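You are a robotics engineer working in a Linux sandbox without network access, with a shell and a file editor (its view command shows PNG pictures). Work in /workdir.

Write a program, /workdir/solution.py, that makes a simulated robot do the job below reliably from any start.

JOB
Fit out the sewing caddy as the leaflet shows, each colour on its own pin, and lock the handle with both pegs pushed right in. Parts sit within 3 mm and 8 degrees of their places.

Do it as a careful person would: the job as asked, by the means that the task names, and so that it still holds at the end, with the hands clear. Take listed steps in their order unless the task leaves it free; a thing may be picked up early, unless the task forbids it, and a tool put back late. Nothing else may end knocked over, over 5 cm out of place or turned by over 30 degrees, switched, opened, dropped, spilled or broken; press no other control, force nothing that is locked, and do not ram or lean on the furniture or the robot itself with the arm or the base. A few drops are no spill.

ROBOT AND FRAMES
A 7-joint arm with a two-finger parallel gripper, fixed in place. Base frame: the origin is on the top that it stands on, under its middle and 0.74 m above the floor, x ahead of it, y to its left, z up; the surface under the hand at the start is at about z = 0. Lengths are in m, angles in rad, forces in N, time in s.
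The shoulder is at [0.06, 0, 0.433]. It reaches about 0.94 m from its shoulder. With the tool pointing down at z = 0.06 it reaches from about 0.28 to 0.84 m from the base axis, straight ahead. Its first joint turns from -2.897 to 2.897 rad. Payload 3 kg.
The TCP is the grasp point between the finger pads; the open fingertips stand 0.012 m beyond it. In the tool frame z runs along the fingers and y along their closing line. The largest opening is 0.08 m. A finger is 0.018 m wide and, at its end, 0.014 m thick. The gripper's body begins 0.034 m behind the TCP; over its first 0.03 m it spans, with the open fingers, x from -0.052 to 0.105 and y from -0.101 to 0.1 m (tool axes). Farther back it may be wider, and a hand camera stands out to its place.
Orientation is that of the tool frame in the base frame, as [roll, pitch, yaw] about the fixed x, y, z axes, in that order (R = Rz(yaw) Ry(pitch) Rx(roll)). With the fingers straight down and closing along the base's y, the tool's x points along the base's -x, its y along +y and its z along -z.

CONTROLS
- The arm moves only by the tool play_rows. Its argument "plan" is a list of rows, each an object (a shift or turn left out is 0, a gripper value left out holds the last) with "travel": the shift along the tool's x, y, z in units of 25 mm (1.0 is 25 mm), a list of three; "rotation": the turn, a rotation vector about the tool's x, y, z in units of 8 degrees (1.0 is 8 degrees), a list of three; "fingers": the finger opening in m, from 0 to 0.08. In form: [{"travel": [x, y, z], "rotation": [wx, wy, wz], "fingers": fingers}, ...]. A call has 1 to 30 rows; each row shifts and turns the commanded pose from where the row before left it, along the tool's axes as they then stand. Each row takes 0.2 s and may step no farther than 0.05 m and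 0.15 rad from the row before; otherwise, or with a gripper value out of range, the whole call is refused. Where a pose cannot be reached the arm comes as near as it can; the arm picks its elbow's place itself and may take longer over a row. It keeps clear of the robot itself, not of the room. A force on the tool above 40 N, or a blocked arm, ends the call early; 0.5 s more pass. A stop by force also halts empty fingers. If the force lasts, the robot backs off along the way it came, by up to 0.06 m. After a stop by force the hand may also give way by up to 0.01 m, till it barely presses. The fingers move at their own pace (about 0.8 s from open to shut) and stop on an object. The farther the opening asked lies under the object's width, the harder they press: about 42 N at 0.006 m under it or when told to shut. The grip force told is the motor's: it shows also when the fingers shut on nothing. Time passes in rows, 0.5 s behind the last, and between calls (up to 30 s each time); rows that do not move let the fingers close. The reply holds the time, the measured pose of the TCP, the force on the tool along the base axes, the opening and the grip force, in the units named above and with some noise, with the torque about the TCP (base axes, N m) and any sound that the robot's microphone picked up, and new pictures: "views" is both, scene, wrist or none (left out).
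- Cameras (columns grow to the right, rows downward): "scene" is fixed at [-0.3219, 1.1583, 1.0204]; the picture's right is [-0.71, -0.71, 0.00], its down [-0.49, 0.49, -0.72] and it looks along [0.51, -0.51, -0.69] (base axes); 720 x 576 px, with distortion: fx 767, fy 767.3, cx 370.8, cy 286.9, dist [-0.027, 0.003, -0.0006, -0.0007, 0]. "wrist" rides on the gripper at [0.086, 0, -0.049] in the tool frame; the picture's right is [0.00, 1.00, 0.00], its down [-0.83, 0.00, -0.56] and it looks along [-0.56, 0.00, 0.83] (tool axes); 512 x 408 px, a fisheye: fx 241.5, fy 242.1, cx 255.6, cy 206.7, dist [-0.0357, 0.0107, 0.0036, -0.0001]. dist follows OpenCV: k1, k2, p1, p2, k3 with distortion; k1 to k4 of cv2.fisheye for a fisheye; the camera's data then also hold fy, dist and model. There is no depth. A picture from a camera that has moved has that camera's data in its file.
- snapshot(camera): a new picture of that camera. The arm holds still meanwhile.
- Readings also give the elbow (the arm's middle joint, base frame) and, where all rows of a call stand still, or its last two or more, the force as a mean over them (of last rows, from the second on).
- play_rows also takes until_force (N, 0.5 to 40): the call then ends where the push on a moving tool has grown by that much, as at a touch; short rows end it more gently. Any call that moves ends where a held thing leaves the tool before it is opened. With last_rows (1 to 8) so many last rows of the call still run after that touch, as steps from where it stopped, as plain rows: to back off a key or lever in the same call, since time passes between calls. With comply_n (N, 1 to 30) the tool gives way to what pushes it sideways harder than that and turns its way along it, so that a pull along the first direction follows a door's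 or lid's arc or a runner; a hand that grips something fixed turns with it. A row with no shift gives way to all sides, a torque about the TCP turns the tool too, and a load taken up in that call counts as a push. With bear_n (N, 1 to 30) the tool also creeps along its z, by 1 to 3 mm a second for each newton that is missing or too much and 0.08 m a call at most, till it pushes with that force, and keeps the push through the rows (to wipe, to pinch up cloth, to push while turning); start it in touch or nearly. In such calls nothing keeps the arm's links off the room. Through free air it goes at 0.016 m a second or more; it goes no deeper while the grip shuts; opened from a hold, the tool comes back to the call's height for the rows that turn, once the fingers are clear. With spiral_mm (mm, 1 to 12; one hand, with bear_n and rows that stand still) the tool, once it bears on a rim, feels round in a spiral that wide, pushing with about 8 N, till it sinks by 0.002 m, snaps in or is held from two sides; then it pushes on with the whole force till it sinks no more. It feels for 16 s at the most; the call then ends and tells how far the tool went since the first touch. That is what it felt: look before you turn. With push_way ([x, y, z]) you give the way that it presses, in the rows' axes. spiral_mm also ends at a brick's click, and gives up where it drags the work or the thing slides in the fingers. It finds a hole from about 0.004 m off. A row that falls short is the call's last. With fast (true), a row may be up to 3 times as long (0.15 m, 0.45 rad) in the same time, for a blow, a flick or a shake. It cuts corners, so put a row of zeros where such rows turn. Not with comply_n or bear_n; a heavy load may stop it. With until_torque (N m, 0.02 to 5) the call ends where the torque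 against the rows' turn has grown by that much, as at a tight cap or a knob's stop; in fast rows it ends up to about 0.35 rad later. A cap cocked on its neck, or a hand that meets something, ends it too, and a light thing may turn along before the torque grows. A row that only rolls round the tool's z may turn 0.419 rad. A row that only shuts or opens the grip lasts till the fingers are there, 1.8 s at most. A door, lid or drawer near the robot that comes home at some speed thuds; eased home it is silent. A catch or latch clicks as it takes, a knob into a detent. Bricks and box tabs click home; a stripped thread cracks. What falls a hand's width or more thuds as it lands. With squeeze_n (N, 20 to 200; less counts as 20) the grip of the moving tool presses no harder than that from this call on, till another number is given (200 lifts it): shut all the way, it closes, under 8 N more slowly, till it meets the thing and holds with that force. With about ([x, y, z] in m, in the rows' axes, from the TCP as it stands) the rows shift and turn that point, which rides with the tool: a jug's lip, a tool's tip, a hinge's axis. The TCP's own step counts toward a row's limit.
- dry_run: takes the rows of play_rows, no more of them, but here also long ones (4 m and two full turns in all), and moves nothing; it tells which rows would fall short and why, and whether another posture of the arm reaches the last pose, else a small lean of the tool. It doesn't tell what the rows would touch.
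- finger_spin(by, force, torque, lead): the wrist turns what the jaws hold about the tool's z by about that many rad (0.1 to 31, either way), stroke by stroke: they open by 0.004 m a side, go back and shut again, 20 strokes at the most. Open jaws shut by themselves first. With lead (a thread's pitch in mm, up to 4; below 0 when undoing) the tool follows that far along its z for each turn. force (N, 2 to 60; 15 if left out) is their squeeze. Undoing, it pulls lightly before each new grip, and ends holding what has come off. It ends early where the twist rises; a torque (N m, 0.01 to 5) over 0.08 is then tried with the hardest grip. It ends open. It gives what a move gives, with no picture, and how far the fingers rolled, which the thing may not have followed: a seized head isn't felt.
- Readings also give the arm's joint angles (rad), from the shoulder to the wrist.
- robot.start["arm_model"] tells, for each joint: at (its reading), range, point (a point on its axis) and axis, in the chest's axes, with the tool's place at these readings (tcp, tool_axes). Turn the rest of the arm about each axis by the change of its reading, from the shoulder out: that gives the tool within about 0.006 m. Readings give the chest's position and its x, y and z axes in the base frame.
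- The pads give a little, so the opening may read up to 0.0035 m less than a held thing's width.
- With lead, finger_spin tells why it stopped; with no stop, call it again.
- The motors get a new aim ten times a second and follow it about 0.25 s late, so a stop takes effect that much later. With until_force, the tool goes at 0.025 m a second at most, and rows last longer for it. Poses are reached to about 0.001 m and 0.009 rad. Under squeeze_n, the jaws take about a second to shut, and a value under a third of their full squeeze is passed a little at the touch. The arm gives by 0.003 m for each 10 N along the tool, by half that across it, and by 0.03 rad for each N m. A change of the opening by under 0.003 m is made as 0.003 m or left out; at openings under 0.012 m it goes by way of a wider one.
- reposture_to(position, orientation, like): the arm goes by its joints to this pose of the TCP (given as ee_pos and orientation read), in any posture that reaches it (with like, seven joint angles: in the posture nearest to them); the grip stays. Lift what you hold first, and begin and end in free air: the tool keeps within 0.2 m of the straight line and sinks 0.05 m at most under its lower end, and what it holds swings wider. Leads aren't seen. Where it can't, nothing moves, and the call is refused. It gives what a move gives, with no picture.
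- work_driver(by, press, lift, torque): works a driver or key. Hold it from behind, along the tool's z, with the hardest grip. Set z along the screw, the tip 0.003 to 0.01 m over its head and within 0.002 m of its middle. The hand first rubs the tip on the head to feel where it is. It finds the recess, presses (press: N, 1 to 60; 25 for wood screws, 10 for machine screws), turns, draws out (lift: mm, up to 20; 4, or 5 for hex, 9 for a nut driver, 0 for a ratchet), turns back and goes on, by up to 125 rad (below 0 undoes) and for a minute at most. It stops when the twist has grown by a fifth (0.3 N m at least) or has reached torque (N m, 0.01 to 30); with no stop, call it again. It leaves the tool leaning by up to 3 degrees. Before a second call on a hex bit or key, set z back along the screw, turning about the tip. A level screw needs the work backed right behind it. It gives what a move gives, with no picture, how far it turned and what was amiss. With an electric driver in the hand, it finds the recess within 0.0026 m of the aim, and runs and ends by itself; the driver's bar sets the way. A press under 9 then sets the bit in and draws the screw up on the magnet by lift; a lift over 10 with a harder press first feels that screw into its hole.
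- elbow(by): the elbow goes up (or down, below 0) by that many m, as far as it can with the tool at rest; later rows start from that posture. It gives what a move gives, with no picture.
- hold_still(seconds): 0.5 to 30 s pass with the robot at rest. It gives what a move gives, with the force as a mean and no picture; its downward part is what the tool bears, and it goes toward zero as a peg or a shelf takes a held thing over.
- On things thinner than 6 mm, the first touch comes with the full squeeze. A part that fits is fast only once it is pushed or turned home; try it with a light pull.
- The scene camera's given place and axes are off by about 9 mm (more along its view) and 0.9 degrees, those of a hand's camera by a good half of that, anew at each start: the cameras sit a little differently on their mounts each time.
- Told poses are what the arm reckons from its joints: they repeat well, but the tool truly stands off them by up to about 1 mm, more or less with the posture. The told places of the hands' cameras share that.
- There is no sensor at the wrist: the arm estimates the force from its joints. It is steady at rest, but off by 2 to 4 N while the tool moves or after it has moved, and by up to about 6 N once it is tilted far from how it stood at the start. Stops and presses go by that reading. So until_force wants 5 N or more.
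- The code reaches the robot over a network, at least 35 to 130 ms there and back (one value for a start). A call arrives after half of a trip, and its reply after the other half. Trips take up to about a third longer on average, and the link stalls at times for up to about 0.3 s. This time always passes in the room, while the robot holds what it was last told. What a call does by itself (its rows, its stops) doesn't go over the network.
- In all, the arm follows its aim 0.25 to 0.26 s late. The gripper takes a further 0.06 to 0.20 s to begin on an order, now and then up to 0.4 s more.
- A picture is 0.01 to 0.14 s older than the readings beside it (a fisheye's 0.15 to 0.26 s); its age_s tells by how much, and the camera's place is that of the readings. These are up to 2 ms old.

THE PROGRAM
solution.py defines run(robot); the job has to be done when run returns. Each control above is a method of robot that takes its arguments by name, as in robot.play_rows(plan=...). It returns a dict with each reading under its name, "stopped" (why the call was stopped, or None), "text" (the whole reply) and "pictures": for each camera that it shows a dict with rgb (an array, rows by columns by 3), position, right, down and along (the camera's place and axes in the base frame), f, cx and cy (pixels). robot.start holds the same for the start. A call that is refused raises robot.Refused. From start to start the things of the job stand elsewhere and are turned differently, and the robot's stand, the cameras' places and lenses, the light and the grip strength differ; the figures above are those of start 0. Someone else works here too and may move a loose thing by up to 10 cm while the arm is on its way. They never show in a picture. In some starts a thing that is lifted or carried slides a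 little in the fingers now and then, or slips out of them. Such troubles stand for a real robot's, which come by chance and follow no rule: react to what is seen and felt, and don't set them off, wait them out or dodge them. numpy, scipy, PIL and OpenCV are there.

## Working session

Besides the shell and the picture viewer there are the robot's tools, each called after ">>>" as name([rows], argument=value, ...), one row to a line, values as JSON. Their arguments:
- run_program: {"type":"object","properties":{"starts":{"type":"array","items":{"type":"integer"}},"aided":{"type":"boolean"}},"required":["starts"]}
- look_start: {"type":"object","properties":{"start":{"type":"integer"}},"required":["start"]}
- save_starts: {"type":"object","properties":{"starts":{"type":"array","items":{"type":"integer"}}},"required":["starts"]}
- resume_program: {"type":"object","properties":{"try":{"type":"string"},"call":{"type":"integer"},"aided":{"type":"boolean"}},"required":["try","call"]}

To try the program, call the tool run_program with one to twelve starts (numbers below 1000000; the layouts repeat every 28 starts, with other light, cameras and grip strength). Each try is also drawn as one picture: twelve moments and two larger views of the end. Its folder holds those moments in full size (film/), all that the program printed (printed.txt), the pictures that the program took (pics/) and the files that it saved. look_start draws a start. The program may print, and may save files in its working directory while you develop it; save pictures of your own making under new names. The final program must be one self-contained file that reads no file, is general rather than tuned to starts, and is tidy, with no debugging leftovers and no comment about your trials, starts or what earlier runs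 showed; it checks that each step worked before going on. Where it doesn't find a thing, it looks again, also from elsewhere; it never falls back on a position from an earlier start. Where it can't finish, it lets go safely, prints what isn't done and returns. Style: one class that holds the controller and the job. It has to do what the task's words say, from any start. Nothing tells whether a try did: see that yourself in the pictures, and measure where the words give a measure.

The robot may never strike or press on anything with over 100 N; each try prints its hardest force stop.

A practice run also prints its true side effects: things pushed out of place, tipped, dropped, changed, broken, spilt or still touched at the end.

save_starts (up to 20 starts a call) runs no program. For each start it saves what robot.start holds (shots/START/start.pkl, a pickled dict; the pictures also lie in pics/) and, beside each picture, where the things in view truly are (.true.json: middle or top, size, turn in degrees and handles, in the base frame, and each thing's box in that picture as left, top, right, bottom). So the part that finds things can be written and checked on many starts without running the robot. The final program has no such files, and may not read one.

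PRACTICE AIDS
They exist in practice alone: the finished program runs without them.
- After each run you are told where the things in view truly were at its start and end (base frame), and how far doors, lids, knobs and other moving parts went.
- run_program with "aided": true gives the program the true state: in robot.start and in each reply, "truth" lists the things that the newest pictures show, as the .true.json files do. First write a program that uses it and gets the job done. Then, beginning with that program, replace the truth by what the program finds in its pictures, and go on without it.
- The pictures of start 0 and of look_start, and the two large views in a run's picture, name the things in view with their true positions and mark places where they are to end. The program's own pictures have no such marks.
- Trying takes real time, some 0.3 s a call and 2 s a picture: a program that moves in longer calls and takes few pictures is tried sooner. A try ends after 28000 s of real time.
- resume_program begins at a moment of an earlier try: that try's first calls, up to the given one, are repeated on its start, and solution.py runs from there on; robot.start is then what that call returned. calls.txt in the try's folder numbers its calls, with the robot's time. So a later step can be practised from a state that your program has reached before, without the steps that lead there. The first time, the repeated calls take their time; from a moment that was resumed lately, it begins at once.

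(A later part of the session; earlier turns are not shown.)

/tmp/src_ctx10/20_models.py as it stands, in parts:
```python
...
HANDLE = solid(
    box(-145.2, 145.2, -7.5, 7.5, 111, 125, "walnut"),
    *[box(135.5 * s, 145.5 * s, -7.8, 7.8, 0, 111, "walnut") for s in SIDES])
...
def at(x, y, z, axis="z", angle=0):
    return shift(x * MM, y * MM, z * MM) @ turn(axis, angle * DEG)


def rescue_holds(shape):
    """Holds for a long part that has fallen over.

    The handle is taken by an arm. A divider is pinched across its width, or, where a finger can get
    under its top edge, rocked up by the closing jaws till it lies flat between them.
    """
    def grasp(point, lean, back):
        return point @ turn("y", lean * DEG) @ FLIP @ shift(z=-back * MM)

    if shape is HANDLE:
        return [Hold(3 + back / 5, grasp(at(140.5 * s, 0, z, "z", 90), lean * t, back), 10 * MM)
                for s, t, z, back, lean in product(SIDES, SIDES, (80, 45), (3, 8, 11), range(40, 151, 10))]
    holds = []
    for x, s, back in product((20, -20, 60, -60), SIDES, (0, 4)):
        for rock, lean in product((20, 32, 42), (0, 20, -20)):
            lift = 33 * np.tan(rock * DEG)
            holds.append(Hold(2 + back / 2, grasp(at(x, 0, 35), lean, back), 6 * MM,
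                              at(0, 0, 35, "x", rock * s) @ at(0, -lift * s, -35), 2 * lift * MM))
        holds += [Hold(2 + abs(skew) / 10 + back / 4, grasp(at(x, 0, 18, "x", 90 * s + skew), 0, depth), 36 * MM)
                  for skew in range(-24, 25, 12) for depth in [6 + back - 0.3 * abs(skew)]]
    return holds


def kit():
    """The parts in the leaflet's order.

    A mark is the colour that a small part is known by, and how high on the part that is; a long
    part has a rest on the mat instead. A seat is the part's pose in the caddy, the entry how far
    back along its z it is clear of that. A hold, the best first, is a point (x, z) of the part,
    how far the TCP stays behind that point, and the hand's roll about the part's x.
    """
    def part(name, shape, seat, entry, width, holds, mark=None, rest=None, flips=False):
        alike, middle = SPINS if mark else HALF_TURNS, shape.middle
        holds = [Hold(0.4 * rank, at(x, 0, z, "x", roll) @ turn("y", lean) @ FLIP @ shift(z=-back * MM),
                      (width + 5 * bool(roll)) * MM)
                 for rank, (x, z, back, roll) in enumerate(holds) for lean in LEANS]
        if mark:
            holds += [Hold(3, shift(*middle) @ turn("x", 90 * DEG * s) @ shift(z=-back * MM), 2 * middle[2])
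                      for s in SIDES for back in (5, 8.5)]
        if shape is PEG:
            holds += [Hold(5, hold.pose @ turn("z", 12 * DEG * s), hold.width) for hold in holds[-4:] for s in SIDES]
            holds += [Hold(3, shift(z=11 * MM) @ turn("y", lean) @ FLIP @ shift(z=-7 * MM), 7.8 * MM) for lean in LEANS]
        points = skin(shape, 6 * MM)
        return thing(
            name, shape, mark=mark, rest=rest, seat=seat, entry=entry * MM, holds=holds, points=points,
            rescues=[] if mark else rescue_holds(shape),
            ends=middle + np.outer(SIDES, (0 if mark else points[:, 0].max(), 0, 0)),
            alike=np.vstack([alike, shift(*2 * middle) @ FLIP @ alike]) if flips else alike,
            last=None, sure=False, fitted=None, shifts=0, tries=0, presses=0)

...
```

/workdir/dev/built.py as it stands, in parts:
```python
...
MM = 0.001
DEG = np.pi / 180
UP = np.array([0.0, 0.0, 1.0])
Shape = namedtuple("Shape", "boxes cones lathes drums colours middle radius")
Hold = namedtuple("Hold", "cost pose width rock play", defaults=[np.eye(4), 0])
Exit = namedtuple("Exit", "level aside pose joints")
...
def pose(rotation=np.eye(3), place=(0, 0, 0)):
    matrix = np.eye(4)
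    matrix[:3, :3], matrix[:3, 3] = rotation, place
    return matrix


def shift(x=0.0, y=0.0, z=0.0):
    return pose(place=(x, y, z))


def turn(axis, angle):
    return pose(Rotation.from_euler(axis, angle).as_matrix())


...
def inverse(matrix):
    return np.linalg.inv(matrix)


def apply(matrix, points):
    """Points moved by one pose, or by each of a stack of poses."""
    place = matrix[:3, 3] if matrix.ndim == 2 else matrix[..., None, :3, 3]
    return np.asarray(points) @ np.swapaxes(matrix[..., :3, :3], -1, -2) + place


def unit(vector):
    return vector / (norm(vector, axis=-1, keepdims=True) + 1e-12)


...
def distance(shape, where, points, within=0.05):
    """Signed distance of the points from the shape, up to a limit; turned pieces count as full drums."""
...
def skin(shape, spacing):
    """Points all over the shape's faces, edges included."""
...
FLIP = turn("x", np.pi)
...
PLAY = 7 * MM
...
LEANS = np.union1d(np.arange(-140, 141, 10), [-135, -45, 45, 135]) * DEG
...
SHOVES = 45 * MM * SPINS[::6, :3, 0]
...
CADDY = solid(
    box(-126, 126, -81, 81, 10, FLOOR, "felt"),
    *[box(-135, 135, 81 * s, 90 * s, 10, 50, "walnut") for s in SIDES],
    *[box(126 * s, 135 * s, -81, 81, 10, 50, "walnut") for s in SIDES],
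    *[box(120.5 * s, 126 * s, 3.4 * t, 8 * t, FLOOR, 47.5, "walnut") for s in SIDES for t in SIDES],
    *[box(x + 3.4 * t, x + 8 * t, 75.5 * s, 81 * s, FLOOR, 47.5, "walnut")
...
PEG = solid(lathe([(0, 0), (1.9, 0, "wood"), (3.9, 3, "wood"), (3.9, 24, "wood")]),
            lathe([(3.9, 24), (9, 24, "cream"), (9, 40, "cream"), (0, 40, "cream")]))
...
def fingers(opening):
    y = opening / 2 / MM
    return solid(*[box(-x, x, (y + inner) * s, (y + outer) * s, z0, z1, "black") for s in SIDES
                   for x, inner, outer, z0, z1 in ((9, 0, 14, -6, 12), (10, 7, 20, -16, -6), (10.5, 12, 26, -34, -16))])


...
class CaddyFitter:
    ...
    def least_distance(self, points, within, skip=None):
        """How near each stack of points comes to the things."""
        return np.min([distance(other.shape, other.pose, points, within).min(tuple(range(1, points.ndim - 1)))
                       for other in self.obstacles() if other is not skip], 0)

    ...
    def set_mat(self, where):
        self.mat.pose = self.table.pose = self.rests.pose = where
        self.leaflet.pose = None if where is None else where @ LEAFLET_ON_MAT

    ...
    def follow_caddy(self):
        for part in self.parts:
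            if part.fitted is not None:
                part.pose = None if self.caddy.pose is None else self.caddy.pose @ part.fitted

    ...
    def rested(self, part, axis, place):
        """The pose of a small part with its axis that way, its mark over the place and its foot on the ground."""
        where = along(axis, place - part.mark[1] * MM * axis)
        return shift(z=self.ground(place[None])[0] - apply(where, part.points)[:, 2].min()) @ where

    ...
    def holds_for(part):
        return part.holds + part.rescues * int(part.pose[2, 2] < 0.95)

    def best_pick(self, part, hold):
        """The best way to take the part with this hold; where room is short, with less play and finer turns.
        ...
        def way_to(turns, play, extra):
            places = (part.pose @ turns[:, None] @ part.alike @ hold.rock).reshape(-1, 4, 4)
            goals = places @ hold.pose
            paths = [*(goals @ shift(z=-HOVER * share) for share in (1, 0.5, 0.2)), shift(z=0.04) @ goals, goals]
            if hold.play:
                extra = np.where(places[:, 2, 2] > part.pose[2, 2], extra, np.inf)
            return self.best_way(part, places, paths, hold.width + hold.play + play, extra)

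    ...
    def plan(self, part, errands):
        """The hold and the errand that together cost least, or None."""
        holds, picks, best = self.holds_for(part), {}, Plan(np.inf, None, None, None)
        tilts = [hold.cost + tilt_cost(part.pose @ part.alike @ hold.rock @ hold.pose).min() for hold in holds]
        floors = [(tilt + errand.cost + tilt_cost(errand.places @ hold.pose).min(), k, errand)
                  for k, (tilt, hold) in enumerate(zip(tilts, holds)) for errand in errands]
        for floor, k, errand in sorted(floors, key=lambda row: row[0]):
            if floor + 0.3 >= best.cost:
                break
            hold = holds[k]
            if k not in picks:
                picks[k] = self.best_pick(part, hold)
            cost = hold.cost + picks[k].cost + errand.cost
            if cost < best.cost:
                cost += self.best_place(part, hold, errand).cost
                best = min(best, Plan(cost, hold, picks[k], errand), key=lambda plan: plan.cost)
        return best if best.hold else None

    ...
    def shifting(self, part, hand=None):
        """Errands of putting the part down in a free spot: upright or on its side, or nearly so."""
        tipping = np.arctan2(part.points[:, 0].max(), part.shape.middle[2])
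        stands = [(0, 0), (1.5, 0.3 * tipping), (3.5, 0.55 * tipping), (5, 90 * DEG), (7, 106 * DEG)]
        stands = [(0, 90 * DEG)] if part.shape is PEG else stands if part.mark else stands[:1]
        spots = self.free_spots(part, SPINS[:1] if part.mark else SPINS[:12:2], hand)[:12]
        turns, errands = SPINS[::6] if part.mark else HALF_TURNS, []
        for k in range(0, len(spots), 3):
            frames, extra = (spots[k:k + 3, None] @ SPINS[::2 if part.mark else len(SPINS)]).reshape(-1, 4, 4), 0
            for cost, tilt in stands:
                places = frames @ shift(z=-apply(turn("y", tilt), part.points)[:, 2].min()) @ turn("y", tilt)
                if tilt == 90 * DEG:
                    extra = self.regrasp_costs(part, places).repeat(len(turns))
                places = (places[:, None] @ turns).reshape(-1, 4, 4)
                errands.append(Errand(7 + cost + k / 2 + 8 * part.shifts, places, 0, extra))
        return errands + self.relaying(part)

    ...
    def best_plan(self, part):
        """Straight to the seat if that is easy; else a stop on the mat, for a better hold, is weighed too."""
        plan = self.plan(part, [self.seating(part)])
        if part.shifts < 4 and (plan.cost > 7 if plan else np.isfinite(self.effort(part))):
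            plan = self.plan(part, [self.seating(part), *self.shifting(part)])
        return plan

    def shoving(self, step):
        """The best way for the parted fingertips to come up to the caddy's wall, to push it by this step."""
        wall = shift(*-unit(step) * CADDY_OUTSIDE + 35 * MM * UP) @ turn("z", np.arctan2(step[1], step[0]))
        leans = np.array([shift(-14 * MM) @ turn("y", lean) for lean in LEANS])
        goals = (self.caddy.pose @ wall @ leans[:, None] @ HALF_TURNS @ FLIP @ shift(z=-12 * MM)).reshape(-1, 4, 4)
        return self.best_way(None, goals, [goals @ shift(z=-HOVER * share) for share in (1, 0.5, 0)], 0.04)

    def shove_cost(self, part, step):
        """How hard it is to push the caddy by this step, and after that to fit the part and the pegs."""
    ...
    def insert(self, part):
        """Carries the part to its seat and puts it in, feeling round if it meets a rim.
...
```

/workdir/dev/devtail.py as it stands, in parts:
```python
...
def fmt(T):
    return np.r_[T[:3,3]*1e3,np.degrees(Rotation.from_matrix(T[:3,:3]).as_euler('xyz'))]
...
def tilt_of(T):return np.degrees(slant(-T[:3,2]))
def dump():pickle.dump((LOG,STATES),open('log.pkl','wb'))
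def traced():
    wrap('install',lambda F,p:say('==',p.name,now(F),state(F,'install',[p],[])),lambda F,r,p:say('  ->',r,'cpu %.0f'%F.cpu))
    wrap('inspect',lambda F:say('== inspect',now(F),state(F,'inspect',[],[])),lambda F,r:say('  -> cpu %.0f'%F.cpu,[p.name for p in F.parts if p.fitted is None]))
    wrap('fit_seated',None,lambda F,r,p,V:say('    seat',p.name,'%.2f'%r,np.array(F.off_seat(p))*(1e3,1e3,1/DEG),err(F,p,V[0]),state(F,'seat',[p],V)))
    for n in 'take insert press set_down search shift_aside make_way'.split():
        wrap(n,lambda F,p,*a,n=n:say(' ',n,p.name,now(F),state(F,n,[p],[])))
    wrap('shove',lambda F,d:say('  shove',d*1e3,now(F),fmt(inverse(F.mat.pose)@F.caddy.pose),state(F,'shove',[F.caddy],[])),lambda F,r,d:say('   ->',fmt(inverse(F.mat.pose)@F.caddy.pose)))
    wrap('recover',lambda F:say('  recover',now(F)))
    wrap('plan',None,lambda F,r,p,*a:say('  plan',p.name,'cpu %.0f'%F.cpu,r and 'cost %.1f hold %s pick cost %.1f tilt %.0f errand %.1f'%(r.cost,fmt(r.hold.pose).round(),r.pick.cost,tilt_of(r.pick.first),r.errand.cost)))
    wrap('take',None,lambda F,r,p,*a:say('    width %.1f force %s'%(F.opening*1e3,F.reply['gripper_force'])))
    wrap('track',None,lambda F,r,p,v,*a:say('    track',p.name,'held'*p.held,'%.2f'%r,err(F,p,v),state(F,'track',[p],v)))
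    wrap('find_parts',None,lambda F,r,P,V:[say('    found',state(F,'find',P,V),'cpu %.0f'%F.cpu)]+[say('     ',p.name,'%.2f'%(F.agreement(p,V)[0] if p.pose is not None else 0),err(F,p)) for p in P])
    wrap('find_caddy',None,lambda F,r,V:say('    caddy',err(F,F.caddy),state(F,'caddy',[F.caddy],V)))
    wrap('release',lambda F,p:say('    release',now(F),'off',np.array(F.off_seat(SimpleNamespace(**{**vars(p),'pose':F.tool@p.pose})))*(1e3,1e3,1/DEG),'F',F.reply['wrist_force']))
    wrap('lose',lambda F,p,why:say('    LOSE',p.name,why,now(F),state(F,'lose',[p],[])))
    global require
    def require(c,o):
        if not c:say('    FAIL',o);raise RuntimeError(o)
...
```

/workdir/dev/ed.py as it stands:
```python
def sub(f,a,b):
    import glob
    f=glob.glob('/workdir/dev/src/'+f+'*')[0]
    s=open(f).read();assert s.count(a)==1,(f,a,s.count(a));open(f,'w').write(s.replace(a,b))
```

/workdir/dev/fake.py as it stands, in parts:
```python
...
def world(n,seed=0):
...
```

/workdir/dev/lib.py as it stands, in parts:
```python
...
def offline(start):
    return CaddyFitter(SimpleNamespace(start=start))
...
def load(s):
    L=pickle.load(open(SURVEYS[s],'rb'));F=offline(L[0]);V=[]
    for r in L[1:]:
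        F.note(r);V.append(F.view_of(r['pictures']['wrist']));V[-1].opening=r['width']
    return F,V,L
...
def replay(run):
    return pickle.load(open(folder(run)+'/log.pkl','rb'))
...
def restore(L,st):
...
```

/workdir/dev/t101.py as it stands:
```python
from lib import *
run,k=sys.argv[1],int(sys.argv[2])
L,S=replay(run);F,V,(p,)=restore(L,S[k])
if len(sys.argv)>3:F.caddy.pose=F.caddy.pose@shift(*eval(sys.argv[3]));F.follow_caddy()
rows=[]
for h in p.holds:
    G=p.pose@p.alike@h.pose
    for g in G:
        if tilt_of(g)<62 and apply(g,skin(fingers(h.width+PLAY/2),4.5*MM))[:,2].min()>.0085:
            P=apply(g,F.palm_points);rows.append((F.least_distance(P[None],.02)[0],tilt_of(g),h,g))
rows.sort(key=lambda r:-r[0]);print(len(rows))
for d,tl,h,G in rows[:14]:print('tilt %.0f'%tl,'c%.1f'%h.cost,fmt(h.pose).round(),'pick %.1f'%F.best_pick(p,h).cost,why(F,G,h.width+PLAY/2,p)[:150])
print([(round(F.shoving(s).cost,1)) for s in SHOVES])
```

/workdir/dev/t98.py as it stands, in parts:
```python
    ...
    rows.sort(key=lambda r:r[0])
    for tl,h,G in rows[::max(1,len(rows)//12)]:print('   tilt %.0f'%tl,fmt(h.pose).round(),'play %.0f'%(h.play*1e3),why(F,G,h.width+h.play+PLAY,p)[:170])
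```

```bash
cd /workdir/dev; cat > t102.py <<'E'
"""share of random peg poses that can be picked: t102.py half N"""
from fake import *
def setup(n):
    st,M,C,W=world(n);F=offline(st);F.set_mat(M);F.caddy.pose=C
    for q in F.parts[:-2]:q.fitted=q.seat
    F.follow_caddy();return F,W
def pickable(F,p):
    for h in sorted(F.holds_for(p),key=lambda h:h.cost):
        c=F.best_pick(p,h).cost
        if np.isfinite(c):return h.cost+c
    return np.inf
def sample_peg(F,W,rng):
    p=F.parts[14]
    while 1:
        k=rng.integers(2);c=apply(W[14+k],PEG.middle)*(1,1,0)+rng.uniform(.0,.09)*turn('z',rng.uniform(0,6.3))[:3,0]
        a=rng.uniform(0,6.3);ax=-UP if rng.random()<.12 else unit(np.array([np.cos(a),np.sin(a),.17]))
        p.pose=None;W_=F.rested(p,ax,c)
        P=apply(W_,p.points)
        if P[:,2].min()<.0095 and F.least_distance(P[None],.01)[0]>-.0008:p.pose=W_;return p
if __name__=='__main__':
  half,N=int(sys.argv[1]),int(sys.argv[2]);out=[]
  for n in [0,2,7,20,12,1,11,6,24,14,19,22][half::2]:
    F,W=setup(n);rng=np.random.default_rng(n);res=[];t=time.time();C=F.caddy.pose
    for i in range(N):
        p=sample_peg(F,W,rng);r='ok'
        if not np.isfinite(pickable(F,p)):
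            r='FAIL'
            for s in SHOVES:
                if np.isfinite(F.shoving(s).cost):
                    F.caddy.pose=C@shift(*s);F.follow_caddy()
                    foot=apply(F.caddy.pose,skin(CADDY,8*MM))*(1,1,0)+14*MM*UP
                    if not any(distance(o.shape,o.pose,foot).min()<0 for o in (F.rests,F.leaflet,p)) and np.isfinite(pickable(F,p)):r='shove'
                    F.caddy.pose=C;F.follow_caddy()
                if r=='shove':break
        res.append(r)
        if r=='FAIL':out.append((n,p.pose))
    print(n,{k:res.count(k) for k in ('ok','shove','FAIL')},'%.0fs'%(time.time()-t),[(tuple((apply(inverse(C),apply(w,(0,0,.032)))[:2]*1e3).round().astype(int).tolist()),'head'*(w[2,2]<-.9)) for m,w in out if m==n],flush=True)
  pickle.dump(out,open('/tmp/pegfail%d.pkl'%half,'wb'))
E
export OMP_NUM_THREADS=1; (timeout 570 python t102.py 0 25 > /tmp/o0 2>&1 & timeout 570 python t102.py 1 25 > /tmp/o1 2>&1; wait); cat /tmp/o0 /tmp/o1 | cut -c1-400
```

```text
Traceback (most recent call last):
  File "/workdir/dev/t102.py", line 37, in <module>
    print(n,{k:res.count(k) for k in ('ok','shove','FAIL')},'%.0fs'%(time.time()-t),[(tuple((apply(inverse(C),apply(w,(0,0,.032)))[:2]*1e3).round().astype(int).tolist()),'head'*(w[2,2]<-.9)) for m,w in out if m==n],flush=True)
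                                                                                                                                                                          ~~~~~~^^~~~~~~~~~~~
TypeError: can't multiply sequence by non-int of type 'numpy.bool'
Traceback (most recent call last):
  File "/workdir/dev/t102.py", line 37, in <module>
    print(n,{k:res.count(k) for k in ('ok','shove','FAIL')},'%.0fs'%(time.time()-t),[(tuple((apply(inverse(C),apply(w,(0,0,.032)))[:2]*1e3).round().astype(int).tolist()),'head'*(w[2,2]<-.9)) for m,w in out if m==n],flush=True)
                                                                                                                                                                          ~~~~~~^^~~~~~~~~~~~
TypeError: can't multiply sequence by non-int of type 'numpy.bool'
```

```bash
cd /workdir/dev; cat > /tmp/e.py <<'E'
from ed import sub
sub('00_','Hold = namedtuple("Hold", "cost pose width rock play", defaults=[np.eye(4), 0])','Hold = namedtuple("Hold", "cost pose width rock play rough", defaults=[np.eye(4), 0, False])')
s=open('src/20_models.py').read()
a=s.index('def rescue_holds');b=s.index('def kit')
s=s[:a]+'''def grasp(point, lean, back):
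    """The tool's pose over a frame: leaning about the closing line, y, and staying so many mm back."""
    return point @ turn("y", lean * DEG) @ FLIP @ shift(z=-back * MM)


def peg_rescues():
    """Holds for a peg that is hard to get at: by its pin, askew on its head, or by its ends as a jaw sweeps it in."""
    holds = [Hold(3, grasp(at(0, 0, 11), lean, 7), 7.8 * MM) for lean in range(-180, 180, 15)]
    holds += [Hold(5 + abs(skew) / 20, grasp(at(0, 0, 32, "x", skew), lean * s, 7), 23 * MM, rough=True)
              for skew, lean, s in product((18, -18, 33, -33), range(60, 121, 15), SIDES)]
    for skew, sweep, back, s in product((0, 12, -12), (0, 16, -16), (5, 8.5), SIDES):
        holds.append(Hold(3 + abs(skew) / 6 + abs(sweep) / 8, grasp(at(0, 0, 20, "x", 90 * s) @ at(0, 0, 0, "z", skew), 0, back),
                          40 * MM, at(0, 0, sweep), 2 * abs(sweep) * MM, True))
    return holds


def handle_rescues():
    """Holds for a handle that has fallen over: by an arm."""
    return [Hold(3 + back / 5, grasp(at(140.5 * s, 0, z, "z", 90), lean * t, back), 10 * MM, rough=True)
            for s, t, z, back, lean in product(SIDES, SIDES, (80, 45), (3, 8, 11), range(40, 151, 10))]


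def divider_rescues():
    """Holds for a divider that has fallen over.

    It is pinched across its width, or, where a finger can get under its top edge, rocked up by the
    closing jaws till it lies flat between them.
    """
    holds = []
    for x, s, back in product((20, -20, 60, -60), SIDES, (0, 4)):
        for rock, lean in product((20, 32, 42), (0, 20, -20)):
            lift = 33 * np.tan(rock * DEG)
            holds.append(Hold(2 + back / 2, grasp(at(x, 0, 35), lean, back), 6 * MM,
                              at(0, 0, 35, "x", rock * s) @ at(0, -lift * s, -35), 2 * lift * MM))
        holds += [Hold(2 + abs(skew) / 10 + back / 4, grasp(at(x, 0, 18, "x", 90 * s + skew), 0, depth), 36 * MM)
                  for skew in range(-24, 25, 12) for depth in [6 + back - 0.3 * abs(skew)]]
    return holds


'''+s[b:]
open('src/20_models.py','w').write(s)
sub('20_','''        if mark:
            holds += [Hold(3, shift(*middle) @ turn("x", 90 * DEG * s) @ shift(z=-back * MM), 2 * middle[2])
                      for s in SIDES for back in (5, 8.5)]
        if shape is PEG:
            holds += [Hold(5, hold.pose @ turn("z", 12 * DEG * s), hold.width) for hold in holds[-4:] for s in SIDES]
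            holds += [Hold(3, shift(z=11 * MM) @ turn("y", lean) @ FLIP @ shift(z=-7 * MM), 7.8 * MM) for lean in LEANS]
''','''        if mark and shape is not PEG:
            holds += [Hold(3, shift(*middle) @ turn("x", 90 * DEG * s) @ shift(z=-back * MM), 2 * middle[2])
                      for s in SIDES for back in (5, 8.5)]
        rescues = peg_rescues if shape is PEG else list if mark else handle_rescues if shape is HANDLE else divider_rescues
''')
sub('20_','rescues=[] if mark else rescue_holds(shape),','rescues=rescues(),')
sub('50_','''            if hold.play:
''','''            if hold.play and not part.mark:
''')
sub('50_','''for k, (tilt, hold) in enumerate(zip(tilts, holds)) for errand in errands]''','''for k, (tilt, hold) in enumerate(zip(tilts, holds)) for errand in errands
                  if not (hold.rough and errand.entry)]''')
sub('50_','stands = [(0, 90 * DEG)] if part.shape is PEG else','stands = [(0, 90 * DEG), (2, 128 * DEG)] if part.shape is PEG else')
E
python /tmp/e.py; sed -i "s/'head'\*(w\[2,2\]<-.9)/'h'*int(w[2,2]<-.9)/" t102.py; export OMP_NUM_THREADS=1; python t101.py 031_287 201 "(-.045,0,0)" | tail -1;  (timeout 540 python t102.py 0 25 > /tmp/o0 2>&1 & timeout 540 python t102.py 1 25 > /tmp/o1 2>&1; wait); cat /tmp/o0 /tmp/o1 | cut -c1-400
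```

```text
[np.float64(inf), np.float64(0.5), np.float64(4.5), np.float64(0.1)]
0 {'ok': 18, 'shove': 3, 'FAIL': 4} 109s [((-210, -48), ''), ((212, -46), ''), ((153, -18), ''), ((-176, -27), '')]
7 {'ok': 18, 'shove': 1, 'FAIL': 6} 142s [((159, -113), ''), ((202, -151), ''), ((192, -187), ''), ((219, -150), ''), ((121, -153), ''), ((193, -179), '')]
12 {'ok': 22, 'shove': 2, 'FAIL': 1} 44s [((138, 78), '')]
11 {'ok': 25, 'shove': 0, 'FAIL': 0} 32s []
24 {'ok': 16, 'shove': 0, 'FAIL': 9} 166s [((-94, -183), ''), ((-115, -213), ''), ((-106, -156), ''), ((-21, -231), ''), ((-123, -212), ''), ((-70, -182), ''), ((-100, -153), ''), ((-7, -197), ''), ((-103, -161), '')]
2 {'ok': 24, 'shove': 0, 'FAIL': 1} 33s [((249, -91), '')]
20 {'ok': 22, 'shove': 2, 'FAIL': 1} 43s [((189, -58), '')]
1 {'ok': 23, 'shove': 1, 'FAIL': 1} 45s [((189, 39), '')]
6 {'ok': 23, 'shove': 2, 'FAIL': 0} 33s []
14 {'ok': 21, 'shove': 2, 'FAIL': 2} 81s [((-177, 73), ''), ((156, -218), '')]
22 {'ok': 24, 'shove': 0, 'FAIL': 1} 34s [((265, -77), '')]Traceback (most recent call last):
  File "/tmp/e.py", line 1, in <module>
    from ed import sub
ModuleNotFoundError: No module named 'ed'
```

```bash
cd /workdir/dev; PYTHONPATH=. python /tmp/e.py && export OMP_NUM_THREADS=1 && (timeout 560 python t102.py 0 25 > /tmp/o0 2>&1 & timeout 560 python t102.py 1 25 > /tmp/o1 2>&1; wait); cat /tmp/o0 /tmp/o1 | cut -c1-400
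```

```text
0 {'ok': 21, 'shove': 2, 'FAIL': 2} 121s [((212, -46), ''), ((153, -18), '')]
7 {'ok': 18, 'shove': 1, 'FAIL': 6} 191s [((159, -113), ''), ((202, -151), ''), ((192, -187), ''), ((219, -150), ''), ((121, -153), ''), ((193, -179), '')]
12 {'ok': 22, 'shove': 2, 'FAIL': 1} 50s [((138, 78), '')]
11 {'ok': 25, 'shove': 0, 'FAIL': 0} 37s []
24 {'ok': 18, 'shove': 5, 'FAIL': 2} 144s [((-123, -212), ''), ((-70, -182), '')]
2 {'ok': 24, 'shove': 0, 'FAIL': 1} 39s [((249, -91), '')]
20 {'ok': 24, 'shove': 1, 'FAIL': 0} 40s []
1 {'ok': 23, 'shove': 2, 'FAIL': 0} 55s []
6 {'ok': 24, 'shove': 1, 'FAIL': 0} 36s []
14 {'ok': 23, 'shove': 1, 'FAIL': 1} 75s [((156, -218), '')]
22 {'ok': 25, 'shove': 0, 'FAIL': 0} 27s []
```

```bash
cd /workdir/dev; cat > t103.py <<'E'
from t102 import *
def explain(F,p,n=5):
    rows=[]
    for h in F.holds_for(p):
        for g in p.pose@p.alike@h.rock@h.pose:
            o=h.width+h.play+PLAY/2
            if tilt_of(g)<62:
                T=apply(g,skin(fingers(o),4.5*MM))
                if T[:,2].min()>p.pose[2,3]-.02:rows.append((min(F.least_distance(apply(g,F.palm_points)[None],.02)[0]-.002,F.least_distance(T[None],.02,p)[0]-.0005),tilt_of(g),h,g,o))
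    rows.sort(key=lambda r:-r[0])
    for d,tl,h,G,o in rows[:n]:print('   tilt %.0f'%tl,'c%.1f'%h.cost,fmt(h.pose).round(),'play %.0f'%(h.play*1e3),why(F,G,o,p)[:130])
if __name__=='__main__':
  if sys.argv[1]=='0':
    for n,w in pickle.load(open('/tmp/pegfail0.pkl','rb'))+pickle.load(open('/tmp/pegfail1.pkl','rb')):
        if n in(0,2,12,24):
            F,W=setup(n);p=F.parts[14];p.pose=w;m=inverse(F.mat.pose)@w;print(n,'head',apply(m,(0,0,.032))*1e3,'axis',m[:3,2],'base',w[:3,3]*1e3);explain(F,p,4)
  else:
    for run,k in [('031_287',201),('031_289',225)]:
        L,S=replay(run);F,V,(p,)=restore(L,S[k]);P=F.best_plan(p)
        print(run,P and ('cost %.1f'%P.cost,fmt(P.hold.pose).round(),P.hold.play,tilt_of(P.pick.first),P.errand.cost),[round(F.shove_cost(p,s),1) for s in SHOVES] if not P else '')
        if not P:
            F.caddy.pose=F.caddy.pose@shift(-.045);F.follow_caddy();explain(F,p,8)
E
export OMP_NUM_THREADS=1; (timeout 560 python t103.py 0 > /tmp/o0 2>&1 & timeout 560 python t103.py 1 > /tmp/o1 2>&1; wait); cat /tmp/o0 /tmp/o1 | cut -c1-250
```

```text
Traceback (most recent call last):
  File "/workdir/dev/t103.py", line 14, in <module>
    for n,w in pickle.load(open('/tmp/pegfail0.pkl','rb'))+pickle.load(open('/tmp/pegfail1.pkl','rb')):
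                           ~~~~^^^^^^^^^^^^^^^^^^^^^^^^^^
FileNotFoundError: [Errno 2] No such file or directory: '/tmp/pegfail0.pkl'
031_287 None [np.float64(inf), np.float64(inf), np.float64(inf), np.float64(inf)]
   tilt 30 c3.0 [ 0.  8. 20. 90.  0.  0.] play 0 m0.16 q4 2.87 palm/caddy 2@[  0 101 -45]; palm/pedestal 2@[ 76  13 -48]; palm/handle 5@[ -20  101 -108]; tips/mat -0@[-9 36 12]
   tilt 30 c5.0 [ 0.  8. 20. 90.  0.  0.] play 32 m0.14 q4 2.90 palm/pedestal 2@[ 76  13 -48]; tips/mat -0@[-9 52 12]
   tilt 30 c3.0 [  0.  -8.  20. -90.   0.   0.] play 0 m0.16 q4 2.87 palm/mat 3@[108 -13 -48]; palm/caddy 2@[   0 -101  -45]; palm/pedestal 1@[-52  17 -43]; palm/handle 5@[  20 -101 -10
   tilt 45 c5.0 [ 0.  5. 20. 90.  0.  0.] play 32 m0.34 q4 2.70 palm/mat 5@[-52  17 -43]; palm/rests 3@[-41  -8 -43]; palm/pedestal 8@[ 76 -13 -48]; tips/mat -1@[-9 52  8]
   tilt 30 c5.0 [ -0.  -8.  20. -90. -12.   0.] play 0 m0.16 q4 2.87 palm/mat 3@[108  13 -48]; palm/caddy 1@[  20 -101  -45]; palm/pedestal 3@[-52  17 -43]; tips/mat -1@[ 9 36 12]
   tilt 30 c5.0 [-0.  8. 20. 90. 12.  0.] play 0 m0.16 q4 2.87 palm/caddy 1@[-20 101 -45]; palm/pedestal 1@[ 76 -13 -48]; tips/mat -1@[ -9 -36  12]
   tilt 45 c7.0 [-0.  5. 20. 90. 12.  0.] play 32 m0.34 q4 2.70 palm/mat 5@[-52 -17 -43]; palm/rests 3@[-41 -17 -43]; palm/pedestal 5@[ 76 -13 -48]; tips/mat -1@[ -5 -52   8]; tips
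   tilt 45 c3.0 [ 0.  8. 20. 90.  0.  0.] play 0 m0.36 q4 2.68 palm/mat 7@[-52  17 -43]; palm/caddy 1@[-20 101 -76]; palm/handle 2@[   0  101 -108]; tips/mat -1@[-9 36 12]
031_289 ('cost 23.4', array([ -2.,   0.,   4.,  -0., -15., 180.]), 0, np.float64(15.040856339711834), 17.0) 
```

```bash
cd /workdir/dev; cat > /tmp/e.py <<'E'
from ed import sub
sub('20_','''        holds.append(Hold(3 + abs(skew) / 6 + abs(sweep) / 8, grasp(at(0, 0, 20, "x", 90 * s) @ at(0, 0, 0, "z", skew), 0, back),
                          40 * MM, at(0, 0, sweep), 2 * abs(sweep) * MM, True))
''','''        point = at(0, 0, 20, "x", 95 * s) @ turn("z", skew * DEG)
        holds.append(Hold(3 + abs(skew) / 6 + abs(sweep) / 8, grasp(point, 0, back), 40 * MM,
                          at(0, 0, sweep), 2 * abs(sweep) * MM, rough=True))
''')
E
PYTHONPATH=. python /tmp/e.py; cat > /tmp/t.py <<'E'
from t103 import *
F,W=setup(0);p=F.parts[14]
p.pose=F.rested(p,unit(np.array([1,0,.17])),np.array([.5,0,0]))
for h in p.rescues[-36:][:4]:print(min(tilt_of(g) for g in p.pose@p.alike@h.pose))
E
export OMP_NUM_THREADS=1; PYTHONPATH=. python /tmp/t.py; sed -i "s/^    print(n,{k/    pickle.dump(out,open('\/tmp\/pegfail%d.pkl'%half,'wb'))\n    print(n,{k/; s/for n in \[0,2,7,20,12,1,11,6,24,14,19,22\]/for n in eval(sys.argv[3])/" t102.py; (timeout 560 python t102.py 0 25 "[0,2,12,24]" > /tmp/o0 2>&1 & timeout 560 python t102.py 1 25 "[0,2,12,24]" > /tmp/o1 2>&1; wait); cat /tmp/o0 /tmp/o1 | cut -c1-400;  (timeout 200 python t103.py 0 > /tmp/o0 2>&1 & timeout 200 python t103.py 1 > /tmp/o1 2>&1; wait); cat /tmp/o0 /tmp/o1 | cut -c1-220
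```

```text
0 {'ok': 21, 'shove': 2, 'FAIL': 2} 111s [((212, -46), ''), ((153, -18), '')]
12 {'ok': 22, 'shove': 2, 'FAIL': 1} 49s [((138, 78), '')]
2 {'ok': 24, 'shove': 0, 'FAIL': 1} 37s [((249, -91), '')]
24 {'ok': 18, 'shove': 3, 'FAIL': 4} 160s [((-115, -213), ''), ((-123, -212), ''), ((-70, -182), ''), ((-7, -197), '')]
0 head [ 212.11 -185.95   18.68] axis [-0.84 -0.52  0.17] base [248.26 261.12  13.32]
   tilt 33 c1.6 [ -9.   0.  37.  -0. -70. 180.] play 0 m0.40 q4 2.63 tips/mat -1@[-9 25 12]; tips/rests -1@[  0 -11  12]
   tilt 33 c1.6 [  9.   0.  37.  -0.  70. 180.] play 0 m0.40 q4 2.63 palm/mat 4@[108 -13 -48]; tips/mat -1@[  9 -25  12]; tips/rests -1@[ 0 11 12]
   tilt 15 c5.0 [  0.  -8.  19. -85.   0.   0.] play 32 m0.18 q4 2.73 tips/mat -1@[-9 52  8]
   tilt 15 c5.0 [ 0.  8. 19. 85.  0.  0.] play 32 m0.18 q4 2.73 palm/pedestal 2@[108  -4 -48]; tips/mat -1@[  5 -52   8]
0 head [ 152.75 -157.48   18.68] axis [0.93 0.33 0.17] base [249.52 377.    13.32]
   tilt 60 c1.6 [  3.   0.  49. 180.  20.   0.] play 0 m0.18 q4 2.57 palm/mat -0@[-52 -17 -52]; palm/table 1@[-52 -17 -43]; palm/rests 4@[-20 -84 -34]; palm/handle 7@[108  13 -48]; tips
   tilt 35 c0.4 [  5.   0.  43. 180.  45.   0.] play 0 m0.13 q4 2.61 palm/caddy 6@[ 20  94 -34]; palm/handle -0@[ 76  13 -80]; tips/mat 2@[-9 11 12]; tips/caddy -2@[ 9 25 -1]; tips/hand
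   tilt 35 c0.0 [  4.   0.  42. 180.  45.   0.] play 0 m0.12 q4 2.60 palm/caddy 4@[ 20  94 -34]; palm/handle 0@[ 76  13 -80]; tips/mat -0@[-9 11 12]; tips/caddy -2@[ 9 11  3]; tips/hand
   tilt 50 c0.8 [  2.   0.  45. 180.  30.   0.] play 0 m0.26 q4 2.59 palm/mat 2@[-52 -17 -43]; palm/handle -0@[ 97  13 -59]; tips/mat -0@[-9 11 12]; tips/caddy -2@[ 9 25  3]; tips/handl
12 head [  54.47 -282.66    9.68] axis [0.61 0.78 0.17] base [110.02 465.     4.32]
   tilt 47 c7.0 [  0.   8.  19.  85. -12.   1.] play 32 m0.12 q4 2.43 palm/table 6@[-52 -17 -43]; tips/mat -1@[-5 38 12]; tips/table -3@[ -9 -52  12]
   tilt 47 c5.0 [  0.   8.  19.  85. -12.   1.] play 0 m0.17 q4 2.39 palm/table 3@[-52 -17 -43]; tips/table -4@[ -9 -36  12]; tips/caddy -1@[ 9 22  3]
   tilt 33 c7.0 [  0.  -8.  19. -85.  12.   1.] play 32 m0.26 q4 2.45 palm/table -2@[108  13 -48]; palm/caddy 4@[-20 -10 -34]; tips/mat -1@[  9 -41  12]; tips/table -4@[ 9 52 12]
   tilt 33 c7.0 [  0.   8.  19.  85. -12.   1.] play 32 m0.26 q4 2.45 palm/caddy 4@[ 20  10 -34]; tips/mat -1@[-9 41 12]; tips/table -4@[ -9 -52  12]
2 head [ 247.89 -230.83   18.68] axis [-0.85 -0.51  0.17] base [ 214.43 -154.62   13.32]
   tilt 15 c1.6 [ -9.   0.  42. 180. -80.   0.] play 0 m-1.00 q4 3.00 tips/rests 1@[-9 14 12]
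   tilt 15 c1.6 [  9.   0.  42. 180.  80.   0.] play 0 m-1.00 q4 3.00 tips/rests 1@[  9 -14  12]
   tilt 18 c1.6 [ -9.   0.  43. 180. -70.   0.] play 0 m-1.00 q4 2.93 tips/mat 1@[  9 -25  12]
   tilt 18 c1.6 [  9.   0.  43. 180.  70.   0.] play 0 m-1.00 q4 2.95 tips/mat 1@[-9 25 12]
24 head [ 257.   -315.42    9.68] axis [-0.25  0.95  0.17] base [ 71.58 234.91   4.32]
   tilt 40 c1.6 [  6.   0.  47. 180.  40.   0.] play 0 m0.45 q4 2.59 palm/caddy 2@[-20 101 -66]; palm/pedestal -1@[ 20 -37 -55]
   tilt 47 c7.0 [ -0.  -8.  19. -85. -12.  -1.] play 32 m0.56 q4 2.47 palm/table 6@[-52  17 -43]; palm/caddy -1@[ -59  -65 -112]; tips/table -3@[-9 52 12]
   tilt 40 c1.2 [  5.   0.  47. 180.  40.   0.] play 0 m0.45 q4 2.59 palm/mat 7@[-52 -17 -43]; palm/caddy 2@[-20 101 -66]; palm/pedestal -1@[ 20 -37 -55]; tips/table 2@[-9 11 12]
   tilt 50 c0.0 [  2.   0.  42. 180.  30.   0.] play 0 m0.54 q4 2.50 palm/mat -2@[-52 -17 -52]; palm/table 1@[-52 -17 -43]; palm/rests 1@[-52  -8 -71]; palm/caddy -2@[-20 101 -76]; palm
24 head [ 255.01 -322.37    9.68] axis [0.68 0.71 0.17] base [ 72.3  266.77   4.32]
   tilt 32 c6.7 [   7.   -1.   30.   68.   54. -116.] play 0 m0.34 q4 2.62 palm/table -1@[108  13 -48]; tips/table -3@[ 9 27 12]
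   tilt 47 c7.0 [ -0.  -8.  19. -85. -12.  -1.] play 32 m0.59 q4 2.44 palm/mat 7@[-52 -17 -43]; palm/table 6@[-52  17 -43]; palm/caddy -0@[ -73  -37 -131]; palm/cross divider 3@[ -67  -1
   tilt 39 c5.9 [  -6.    1.   29.  -33.  -55. -152.] play 0 m0.47 q4 2.56 palm/pedestal -2@[ 76  13 -48]; tips/table -1@[-9 27 12]
   tilt 38 c6.7 [  -6.    2.   29.  -52.  -47. -137.] play 0 m0.48 q4 2.56 palm/pedestal -2@[ 76  13 -48]; tips/table -2@[-9 27 12]
24 head [ 232.41 -265.98    9.68] axis [ 0.98 -0.08  0.17] base [154.12 299.03   4.32]
   tilt 25 c1.6 [ -9.   0.  38.  -0. -80. 180.] play 0 m0.39 q4 2.65 palm/rests 7@[-20 -63 -34]; palm/pedestal 4@[108  13 -48]; tips/mat -2@[  5 -14  12]; tips/table -1@[ -9 -25  12]
   tilt 30 c1.6 [ -9.   0.  37.  -0. -70. 180.] play 0 m0.46 q4 2.58 palm/pedestal 2@[ 87   4 -48]; palm/needle case 6@[ -67  -57 -131]; tips/mat -2@[ -5 -25  12]
   tilt 24 c5.9 [ -7.  -1.  30.  51. -67. 131.] play 0 m0.41 q4 2.63 palm/pedestal 7@[ 76  13 -48]; palm/pincushion 4@[ -73  -37 -112]; tips/mat -2@[ -5 -13   8]; tips/table 0@[ -9 -27 
   tilt 30 c1.2 [ -7.   0.  38.  -0. -70. 180.] play 0 m0.45 q4 2.58 palm/pedestal 0@[ 87   4 -48]; palm/needle case 7@[ -71  -48 -140]; tips/mat -2@[ -9 -11   8]
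24 head [ 256.59 -205.63   18.68] axis [-0.67 -0.72  0.17] base [235.06 222.02  13.32]
   tilt 10 c3.0 [  7.   0.  11. 180.  90.   0.] play 0 m0.17 q4 2.82 palm/pedestal 4@[-20 101 -45]; tips/mat -0@[ 9  6 12]
   tilt 10 c3.0 [ -7.   0.  11. 180. -90.   0.] play 0 m0.17 q4 2.82 palm/pedestal 4@[  20 -101  -45]; tips/mat -0@[ -9 -20  12]
   tilt 40 c3.0 [ -6.   0.   8.  -0. -60. 180.] play 0 m0.30 q4 2.73 tips/mat -1@[-9 16 12]
   tilt 22 c6.7 [  6.   2.  35. 128.  47. -43.] play 0 m0.37 q4 2.67 palm/pedestal 1@[ 20  94 -34]; tips/mat -0@[ -9 -27  12]; tips/rests 1@[ -9 -17   3]
031_287 None [np.float64(inf), np.float64(inf), np.float64(inf), np.float64(inf)]
   tilt 30 c5.0 [ 0.  8. 19. 85.  0.  0.] play 32 m0.11 q4 2.92 palm/pedestal 2@[ 76 -13 -48]; tips/mat -0@[ -9 -52  12]
   tilt 30 c3.0 [ 0.  8. 19. 85.  0.  0.] play 0 m0.14 q4 2.90 palm/pedestal 2@[ 76 -13 -48]; tips/mat -0@[ -9 -36  12]
   tilt 45 c5.0 [ 0.  8. 19. 85.  0.  0.] play 32 m0.32 q4 2.71 palm/rests 5@[-41 -17 -43]; tips/mat -0@[ -9 -41  12]
   tilt 45 c3.0 [ 0.  8. 19. 85.  0.  0.] play 0 m0.35 q4 2.69 palm/mat 8@[-52 -17 -43]; palm/rests 5@[-41 -17 -43]; palm/caddy 5@[-20 101 -66]; tips/mat -1@[ -9 -36  12]
   tilt 45 c5.0 [ 0.  5. 20. 85.  0.  0.] play 32 m0.32 q4 2.71 palm/mat 6@[-52 -17 -43]; palm/rests 2@[-41 -17 -43]; palm/pedestal 7@[ 76 -13 -48]; tips/mat -1@[-9 38 12]
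   tilt 45 c5.0 [  0.   8.  19.  85. -12.   1.] play 0 m0.35 q4 2.69 palm/mat 6@[-52  17 -43]; palm/rests 4@[-52 -17 -43]; palm/caddy 6@[  0 101 -66]; palm/pedestal 2@[ 20 -94 -34]; tip
   tilt 30 c5.0 [ -0.  -8.  19. -85. -12.  -1.] play 0 m0.14 q4 2.90 palm/mat 3@[108  13 -48]; palm/pedestal 1@[-52  17 -43]; tips/mat -2@[ 9 22 12]
   tilt 45 c5.0 [-0.  5. 20. 85. 12. -1.] play 0 m0.35 q4 2.69 palm/mat 4@[-52 -17 -43]; palm/rests 4@[-20 -42 -34]; palm/caddy 8@[-20 101 -45]; palm/pedestal 4@[ 76 -13 -48]; tip
031_289 ('cost 23.4', array([ -2.,   0.,   4.,  -0., -15., 180.]), 0, np.float64(15.040856339711834), 17.0) Traceback (most recent call last):
  File "/tmp/t.py", line 1, in <module>
    from t103 import *
  File "/workdir/dev/t103.py", line 1, in <module>
    from t102 import *
  File "/workdir/dev/t102.py", line 2, in <module>
    from fake import *
  File "/workdir/dev/fake.py", line 2, in <module>
    from lib import *
  File "/workdir/dev/lib.py", line 4, in <module>
    exec(compile(_src,'/workdir/dev/built.py','exec'))
    ~~~~^^^^^^^^^^^^^^^^^^^^^^^^^^^^^^^^^^^^^^^^^^^^^^
  File "/workdir/dev/built.py", line 11, in <module>
    import cv2
ModuleNotFoundError: No module named 'cv2'
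```

```bash
cd /workdir/dev; cat > ed2.py <<'E'
import sys;sys.path.insert(0,'/workdir/dev')
from ed import sub
exec(sys.stdin.read())
E
python ed2.py <<'E'
s=open('src/20_models.py').read()
a=s.index('def peg_rescues');b=s.index('def handle_rescues')
s=s[:a]+'''def peg_rescues():
    """Holds for a peg that is hard to get at: by its pin, askew on its head, or by its ends as a jaw sweeps it in."""
    holds = [Hold(3, grasp(at(0, 0, 11), lean, 7), 7.8 * MM) for lean in range(-180, 180, 15)]
    for skew, lean, s in product((18, -18, 33, -33), range(-30, 31, 15), SIDES):
        over = grasp(at(0, 0, 32, "x", skew), 90 * s + lean, 7 + abs(lean) / 15)
        holds.append(Hold(5 + abs(skew) / 20, over, 23 * MM, rough=True))
    for skew, sweep, s, (back, aside) in product((0, 12, -12), (0, 16, -16), SIDES, [(5, 0), (8.5, 0), (8, 5), (8, -5)]):
        over = grasp(at(aside, 0, 20, "x", 90 * s) @ turn("z", skew * DEG), 0, back)
        holds.append(Hold(3 + abs(skew) / 6 + abs(sweep) / 8 + abs(aside) / 5, over, 40 * MM,
                          at(0, 0, sweep), 2 * abs(sweep) * MM, rough=True))
    return holds


'''+s[b:]
open('src/20_models.py','w').write(s)
E
sed -i 's/np.sin(a),.17\]/np.sin(a),rng.normal()*.02]/' t102.py; export OMP_NUM_THREADS=1; (timeout 400 python t102.py 0 25 "[0,2,12,24]" > /tmp/o0 2>&1 & timeout 400 python t102.py 1 25 "[0,2,12,24]" > /tmp/o1 2>&1; wait); cat /tmp/o0 /tmp/o1 | cut -c1-400;  (timeout 170 python t103.py 0 > /tmp/o0 2>&1 & timeout 170 python t103.py 1 > /tmp/o1 2>&1; wait); cat /tmp/o0 /tmp/o1 | cut -c1-200
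```

```text
0 {'ok': 23, 'shove': 2, 'FAIL': 0} 68s []
12 {'ok': 24, 'shove': 1, 'FAIL': 0} 55s []
2 {'ok': 24, 'shove': 0, 'FAIL': 1} 62s [((-219, -129), '')]
24 {'ok': 18, 'shove': 4, 'FAIL': 3} 125s [((-75, -133), ''), ((-88, -131), ''), ((-66, -178), '')]
2 head [-220.07 -267.52    8.57] axis [ 0.76 -0.66  0.01] base [ 733.53 -121.3     8.11]
   tilt 1 c5.0 [ 0.  5. 20. 90.  0.  0.] play 32 m0.62 q4 1.47 tips/mat -0@[ -9 -38   8]; tips/table 0@[  0 -52  12]
   tilt 1 c5.0 [  0.  -5.  20. -90.   0.   0.] play 32 m0.28 q4 1.44 tips/mat -0@[ 9 38  8]; tips/table 0@[-9 52 12]
   tilt 1 c5.0 [  0.  -8.  20. -90.   0.   0.] play 32 m0.29 q4 1.59 tips/mat -0@[-9 52  8]
   tilt 1 c3.0 [  0.  -8.  20. -90.   0.   0.] play 0 m0.28 q4 1.52 tips/mat -0@[-9 36  8]
24 head [ 183.05 -264.36    8.58] axis [ 0.98  0.2  -0.02] base [146.59 348.27   9.08]
   tilt 1 c1.2 [ -8.   0.  41. 180. -90.   0.] play 0 m0.25 q4 2.72 palm/caddy 1@[-20 -94 -34]; tips/mat -0@[ -5 -25   8]
   tilt 15 c1.6 [ 10.   0.  40. 180.  90.   0.] play 0 m0.10 q4 2.75 palm/caddy 7@[ 87 -13 -48]; palm/pincushion 4@[ 97  13 -48]; tips/mat -0@[-9 11 12]; tips/table -1@[ -9 -25  12]
   tilt 1 c0.8 [ -5.   0.  41. 180. -90.   0.] play 0 m0.24 q4 2.72 palm/caddy 1@[-20 -94 -34]; tips/mat -1@[ -9 -11   8]; tips/table 1@[  9 -25  12]
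   tilt 1 c1.6 [-10.   0.  40. 180. -90.   0.] play 0 m0.25 q4 2.73 palm/caddy 0@[-20 -94 -34]; tips/mat -1@[ -9 -14  12]
24 head [ 179.56 -277.38    8.52] axis [-0.45  0.89  0.01] base [111.6  305.94   8.27]
   tilt 0 c8.0 [ -5.   8.  20.  90. -12.   0.] play 32 m0.22 q4 2.75 palm/caddy 6@[ 20  94 -34]; tips/mat 0@[-9 48  8]
   tilt 0 c7.0 [  0.   8.  20.  90. -12.   0.] play 32 m0.23 q4 2.74 palm/caddy 2@[ 20  94 -34]; tips/mat -0@[ 9 52 12]
   tilt 0 c6.7 [  7.  -0.  32. -90.  57.  90.] play 0 m0.28 q4 2.70 palm/caddy 3@[-20  52 -34]; palm/pedestal 3@[108 -13 -80]; tips/mat -1@[  9 -27   8]
   tilt 15 c6.0 [ 5.  8. 20. 90.  0.  0.] play 32 m-1.00 q4 2.75 palm/caddy 1@[ 10  94 -34]; palm/pedestal 4@[ -73  -37 -112]; palm/cross divider 2@[ 20  94 -34]; tips/mat -1@[ 0 5
24 head [ 228.79 -261.99    8.58] axis [-0.83  0.56 -0.02] base [137.6  244.7    9.08]
   tilt 1 c0.4 [ -8.   0.  38. 180. -90.   0.] play 0 m0.21 q4 2.78 palm/caddy 7@[108  13 -48]; palm/pedestal 7@[-52  17 -52]; palm/cross divider 7@[ 97 -13 -48]; tips/mat -0@[ 0 11  8
   tilt 1 c1.2 [ -8.   0.  41. 180. -90.   0.] play 0 m0.22 q4 2.78 palm/caddy 7@[ 97   4 -48]; palm/cross divider 6@[ 87 -13 -48]; tips/mat -0@[-5 11  8]
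   tilt 1 c5.9 [ -7.   0.  32. -90. -72. -90.] play 0 m0.20 q4 2.79 palm/caddy 5@[  20 -101  -45]; tips/mat -1@[ 9 13  8]
   tilt 1 c5.9 [ -7.   0.  32.  90. -72.  90.] play 0 m0.20 q4 2.79 palm/caddy 7@[ 97  13 -48]; palm/pedestal 4@[-52   8 -52]; palm/cross divider 1@[108  13 -48]; tips/mat -1@[ 9 27  8
031_287 None [np.float64(inf), np.float64(18.5), np.float64(22.2), np.float64(inf)]
   tilt 30 c4.0 [ 5.  8. 20. 90.  0.  0.] play 0 m0.15 q4 2.89 palm/caddy 3@[  0 101 -45]; palm/pedestal 3@[ 20 -94 -34]; tips/mat 2@[-9 36 12]
   tilt 45 c6.0 [ 5.  8. 20. 90.  0.  0.] play 32 m0.33 q4 2.71 palm/rests 5@[-52 -17 -43]; tips/mat 1@[-9 52 12]
   tilt 45 c4.0 [ 5.  8. 20. 90.  0.  0.] play 0 m0.35 q4 2.68 palm/caddy 3@[ 10 101 -45]; palm/handle 3@[   0  101 -108]; tips/mat 1@[-9 36 12]
   tilt 30 c6.0 [ 5.  8. 20. 90. 12.  0.] play 0 m0.15 q4 2.89 palm/caddy 3@[-20 101 -45]; palm/pedestal 3@[ 76 -13 -48]; tips/mat 1@[ -9 -36  12]
   tilt 30 c8.0 [ 5.  8. 20. 90. 12.  0.] play 32 m0.12 q4 2.91 palm/pedestal 4@[ 76 -13 -48]; tips/mat 0@[ -9 -52  12]
   tilt 30 c3.0 [ 0.  8. 20. 90.  0.  0.] play 0 m0.16 q4 2.87 palm/caddy 2@[  0 101 -45]; palm/pedestal 2@[ 76  13 -48]; palm/handle 5@[ -20  101 -108]; tips/mat -0@[-9 36 12]
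   tilt 30 c5.0 [ 0.  8. 20. 90.  0.  0.] play 32 m0.14 q4 2.90 palm/pedestal 2@[ 76  13 -48]; tips/mat -0@[-9 52 12]
   tilt 30 c3.0 [  0.  -8.  20. -90.   0.   0.] play 0 m0.16 q4 2.87 palm/mat 3@[108 -13 -48]; palm/caddy 2@[   0 -101  -45]; palm/pedestal 1@[-52  17 -43]; palm/handle 5@[  20 -101 -10
031_289 ('cost 23.4', array([ -2.,   0.,   4.,  -0., -15., 180.]), 0, np.float64(15.040856339711834), 17.0) 
```

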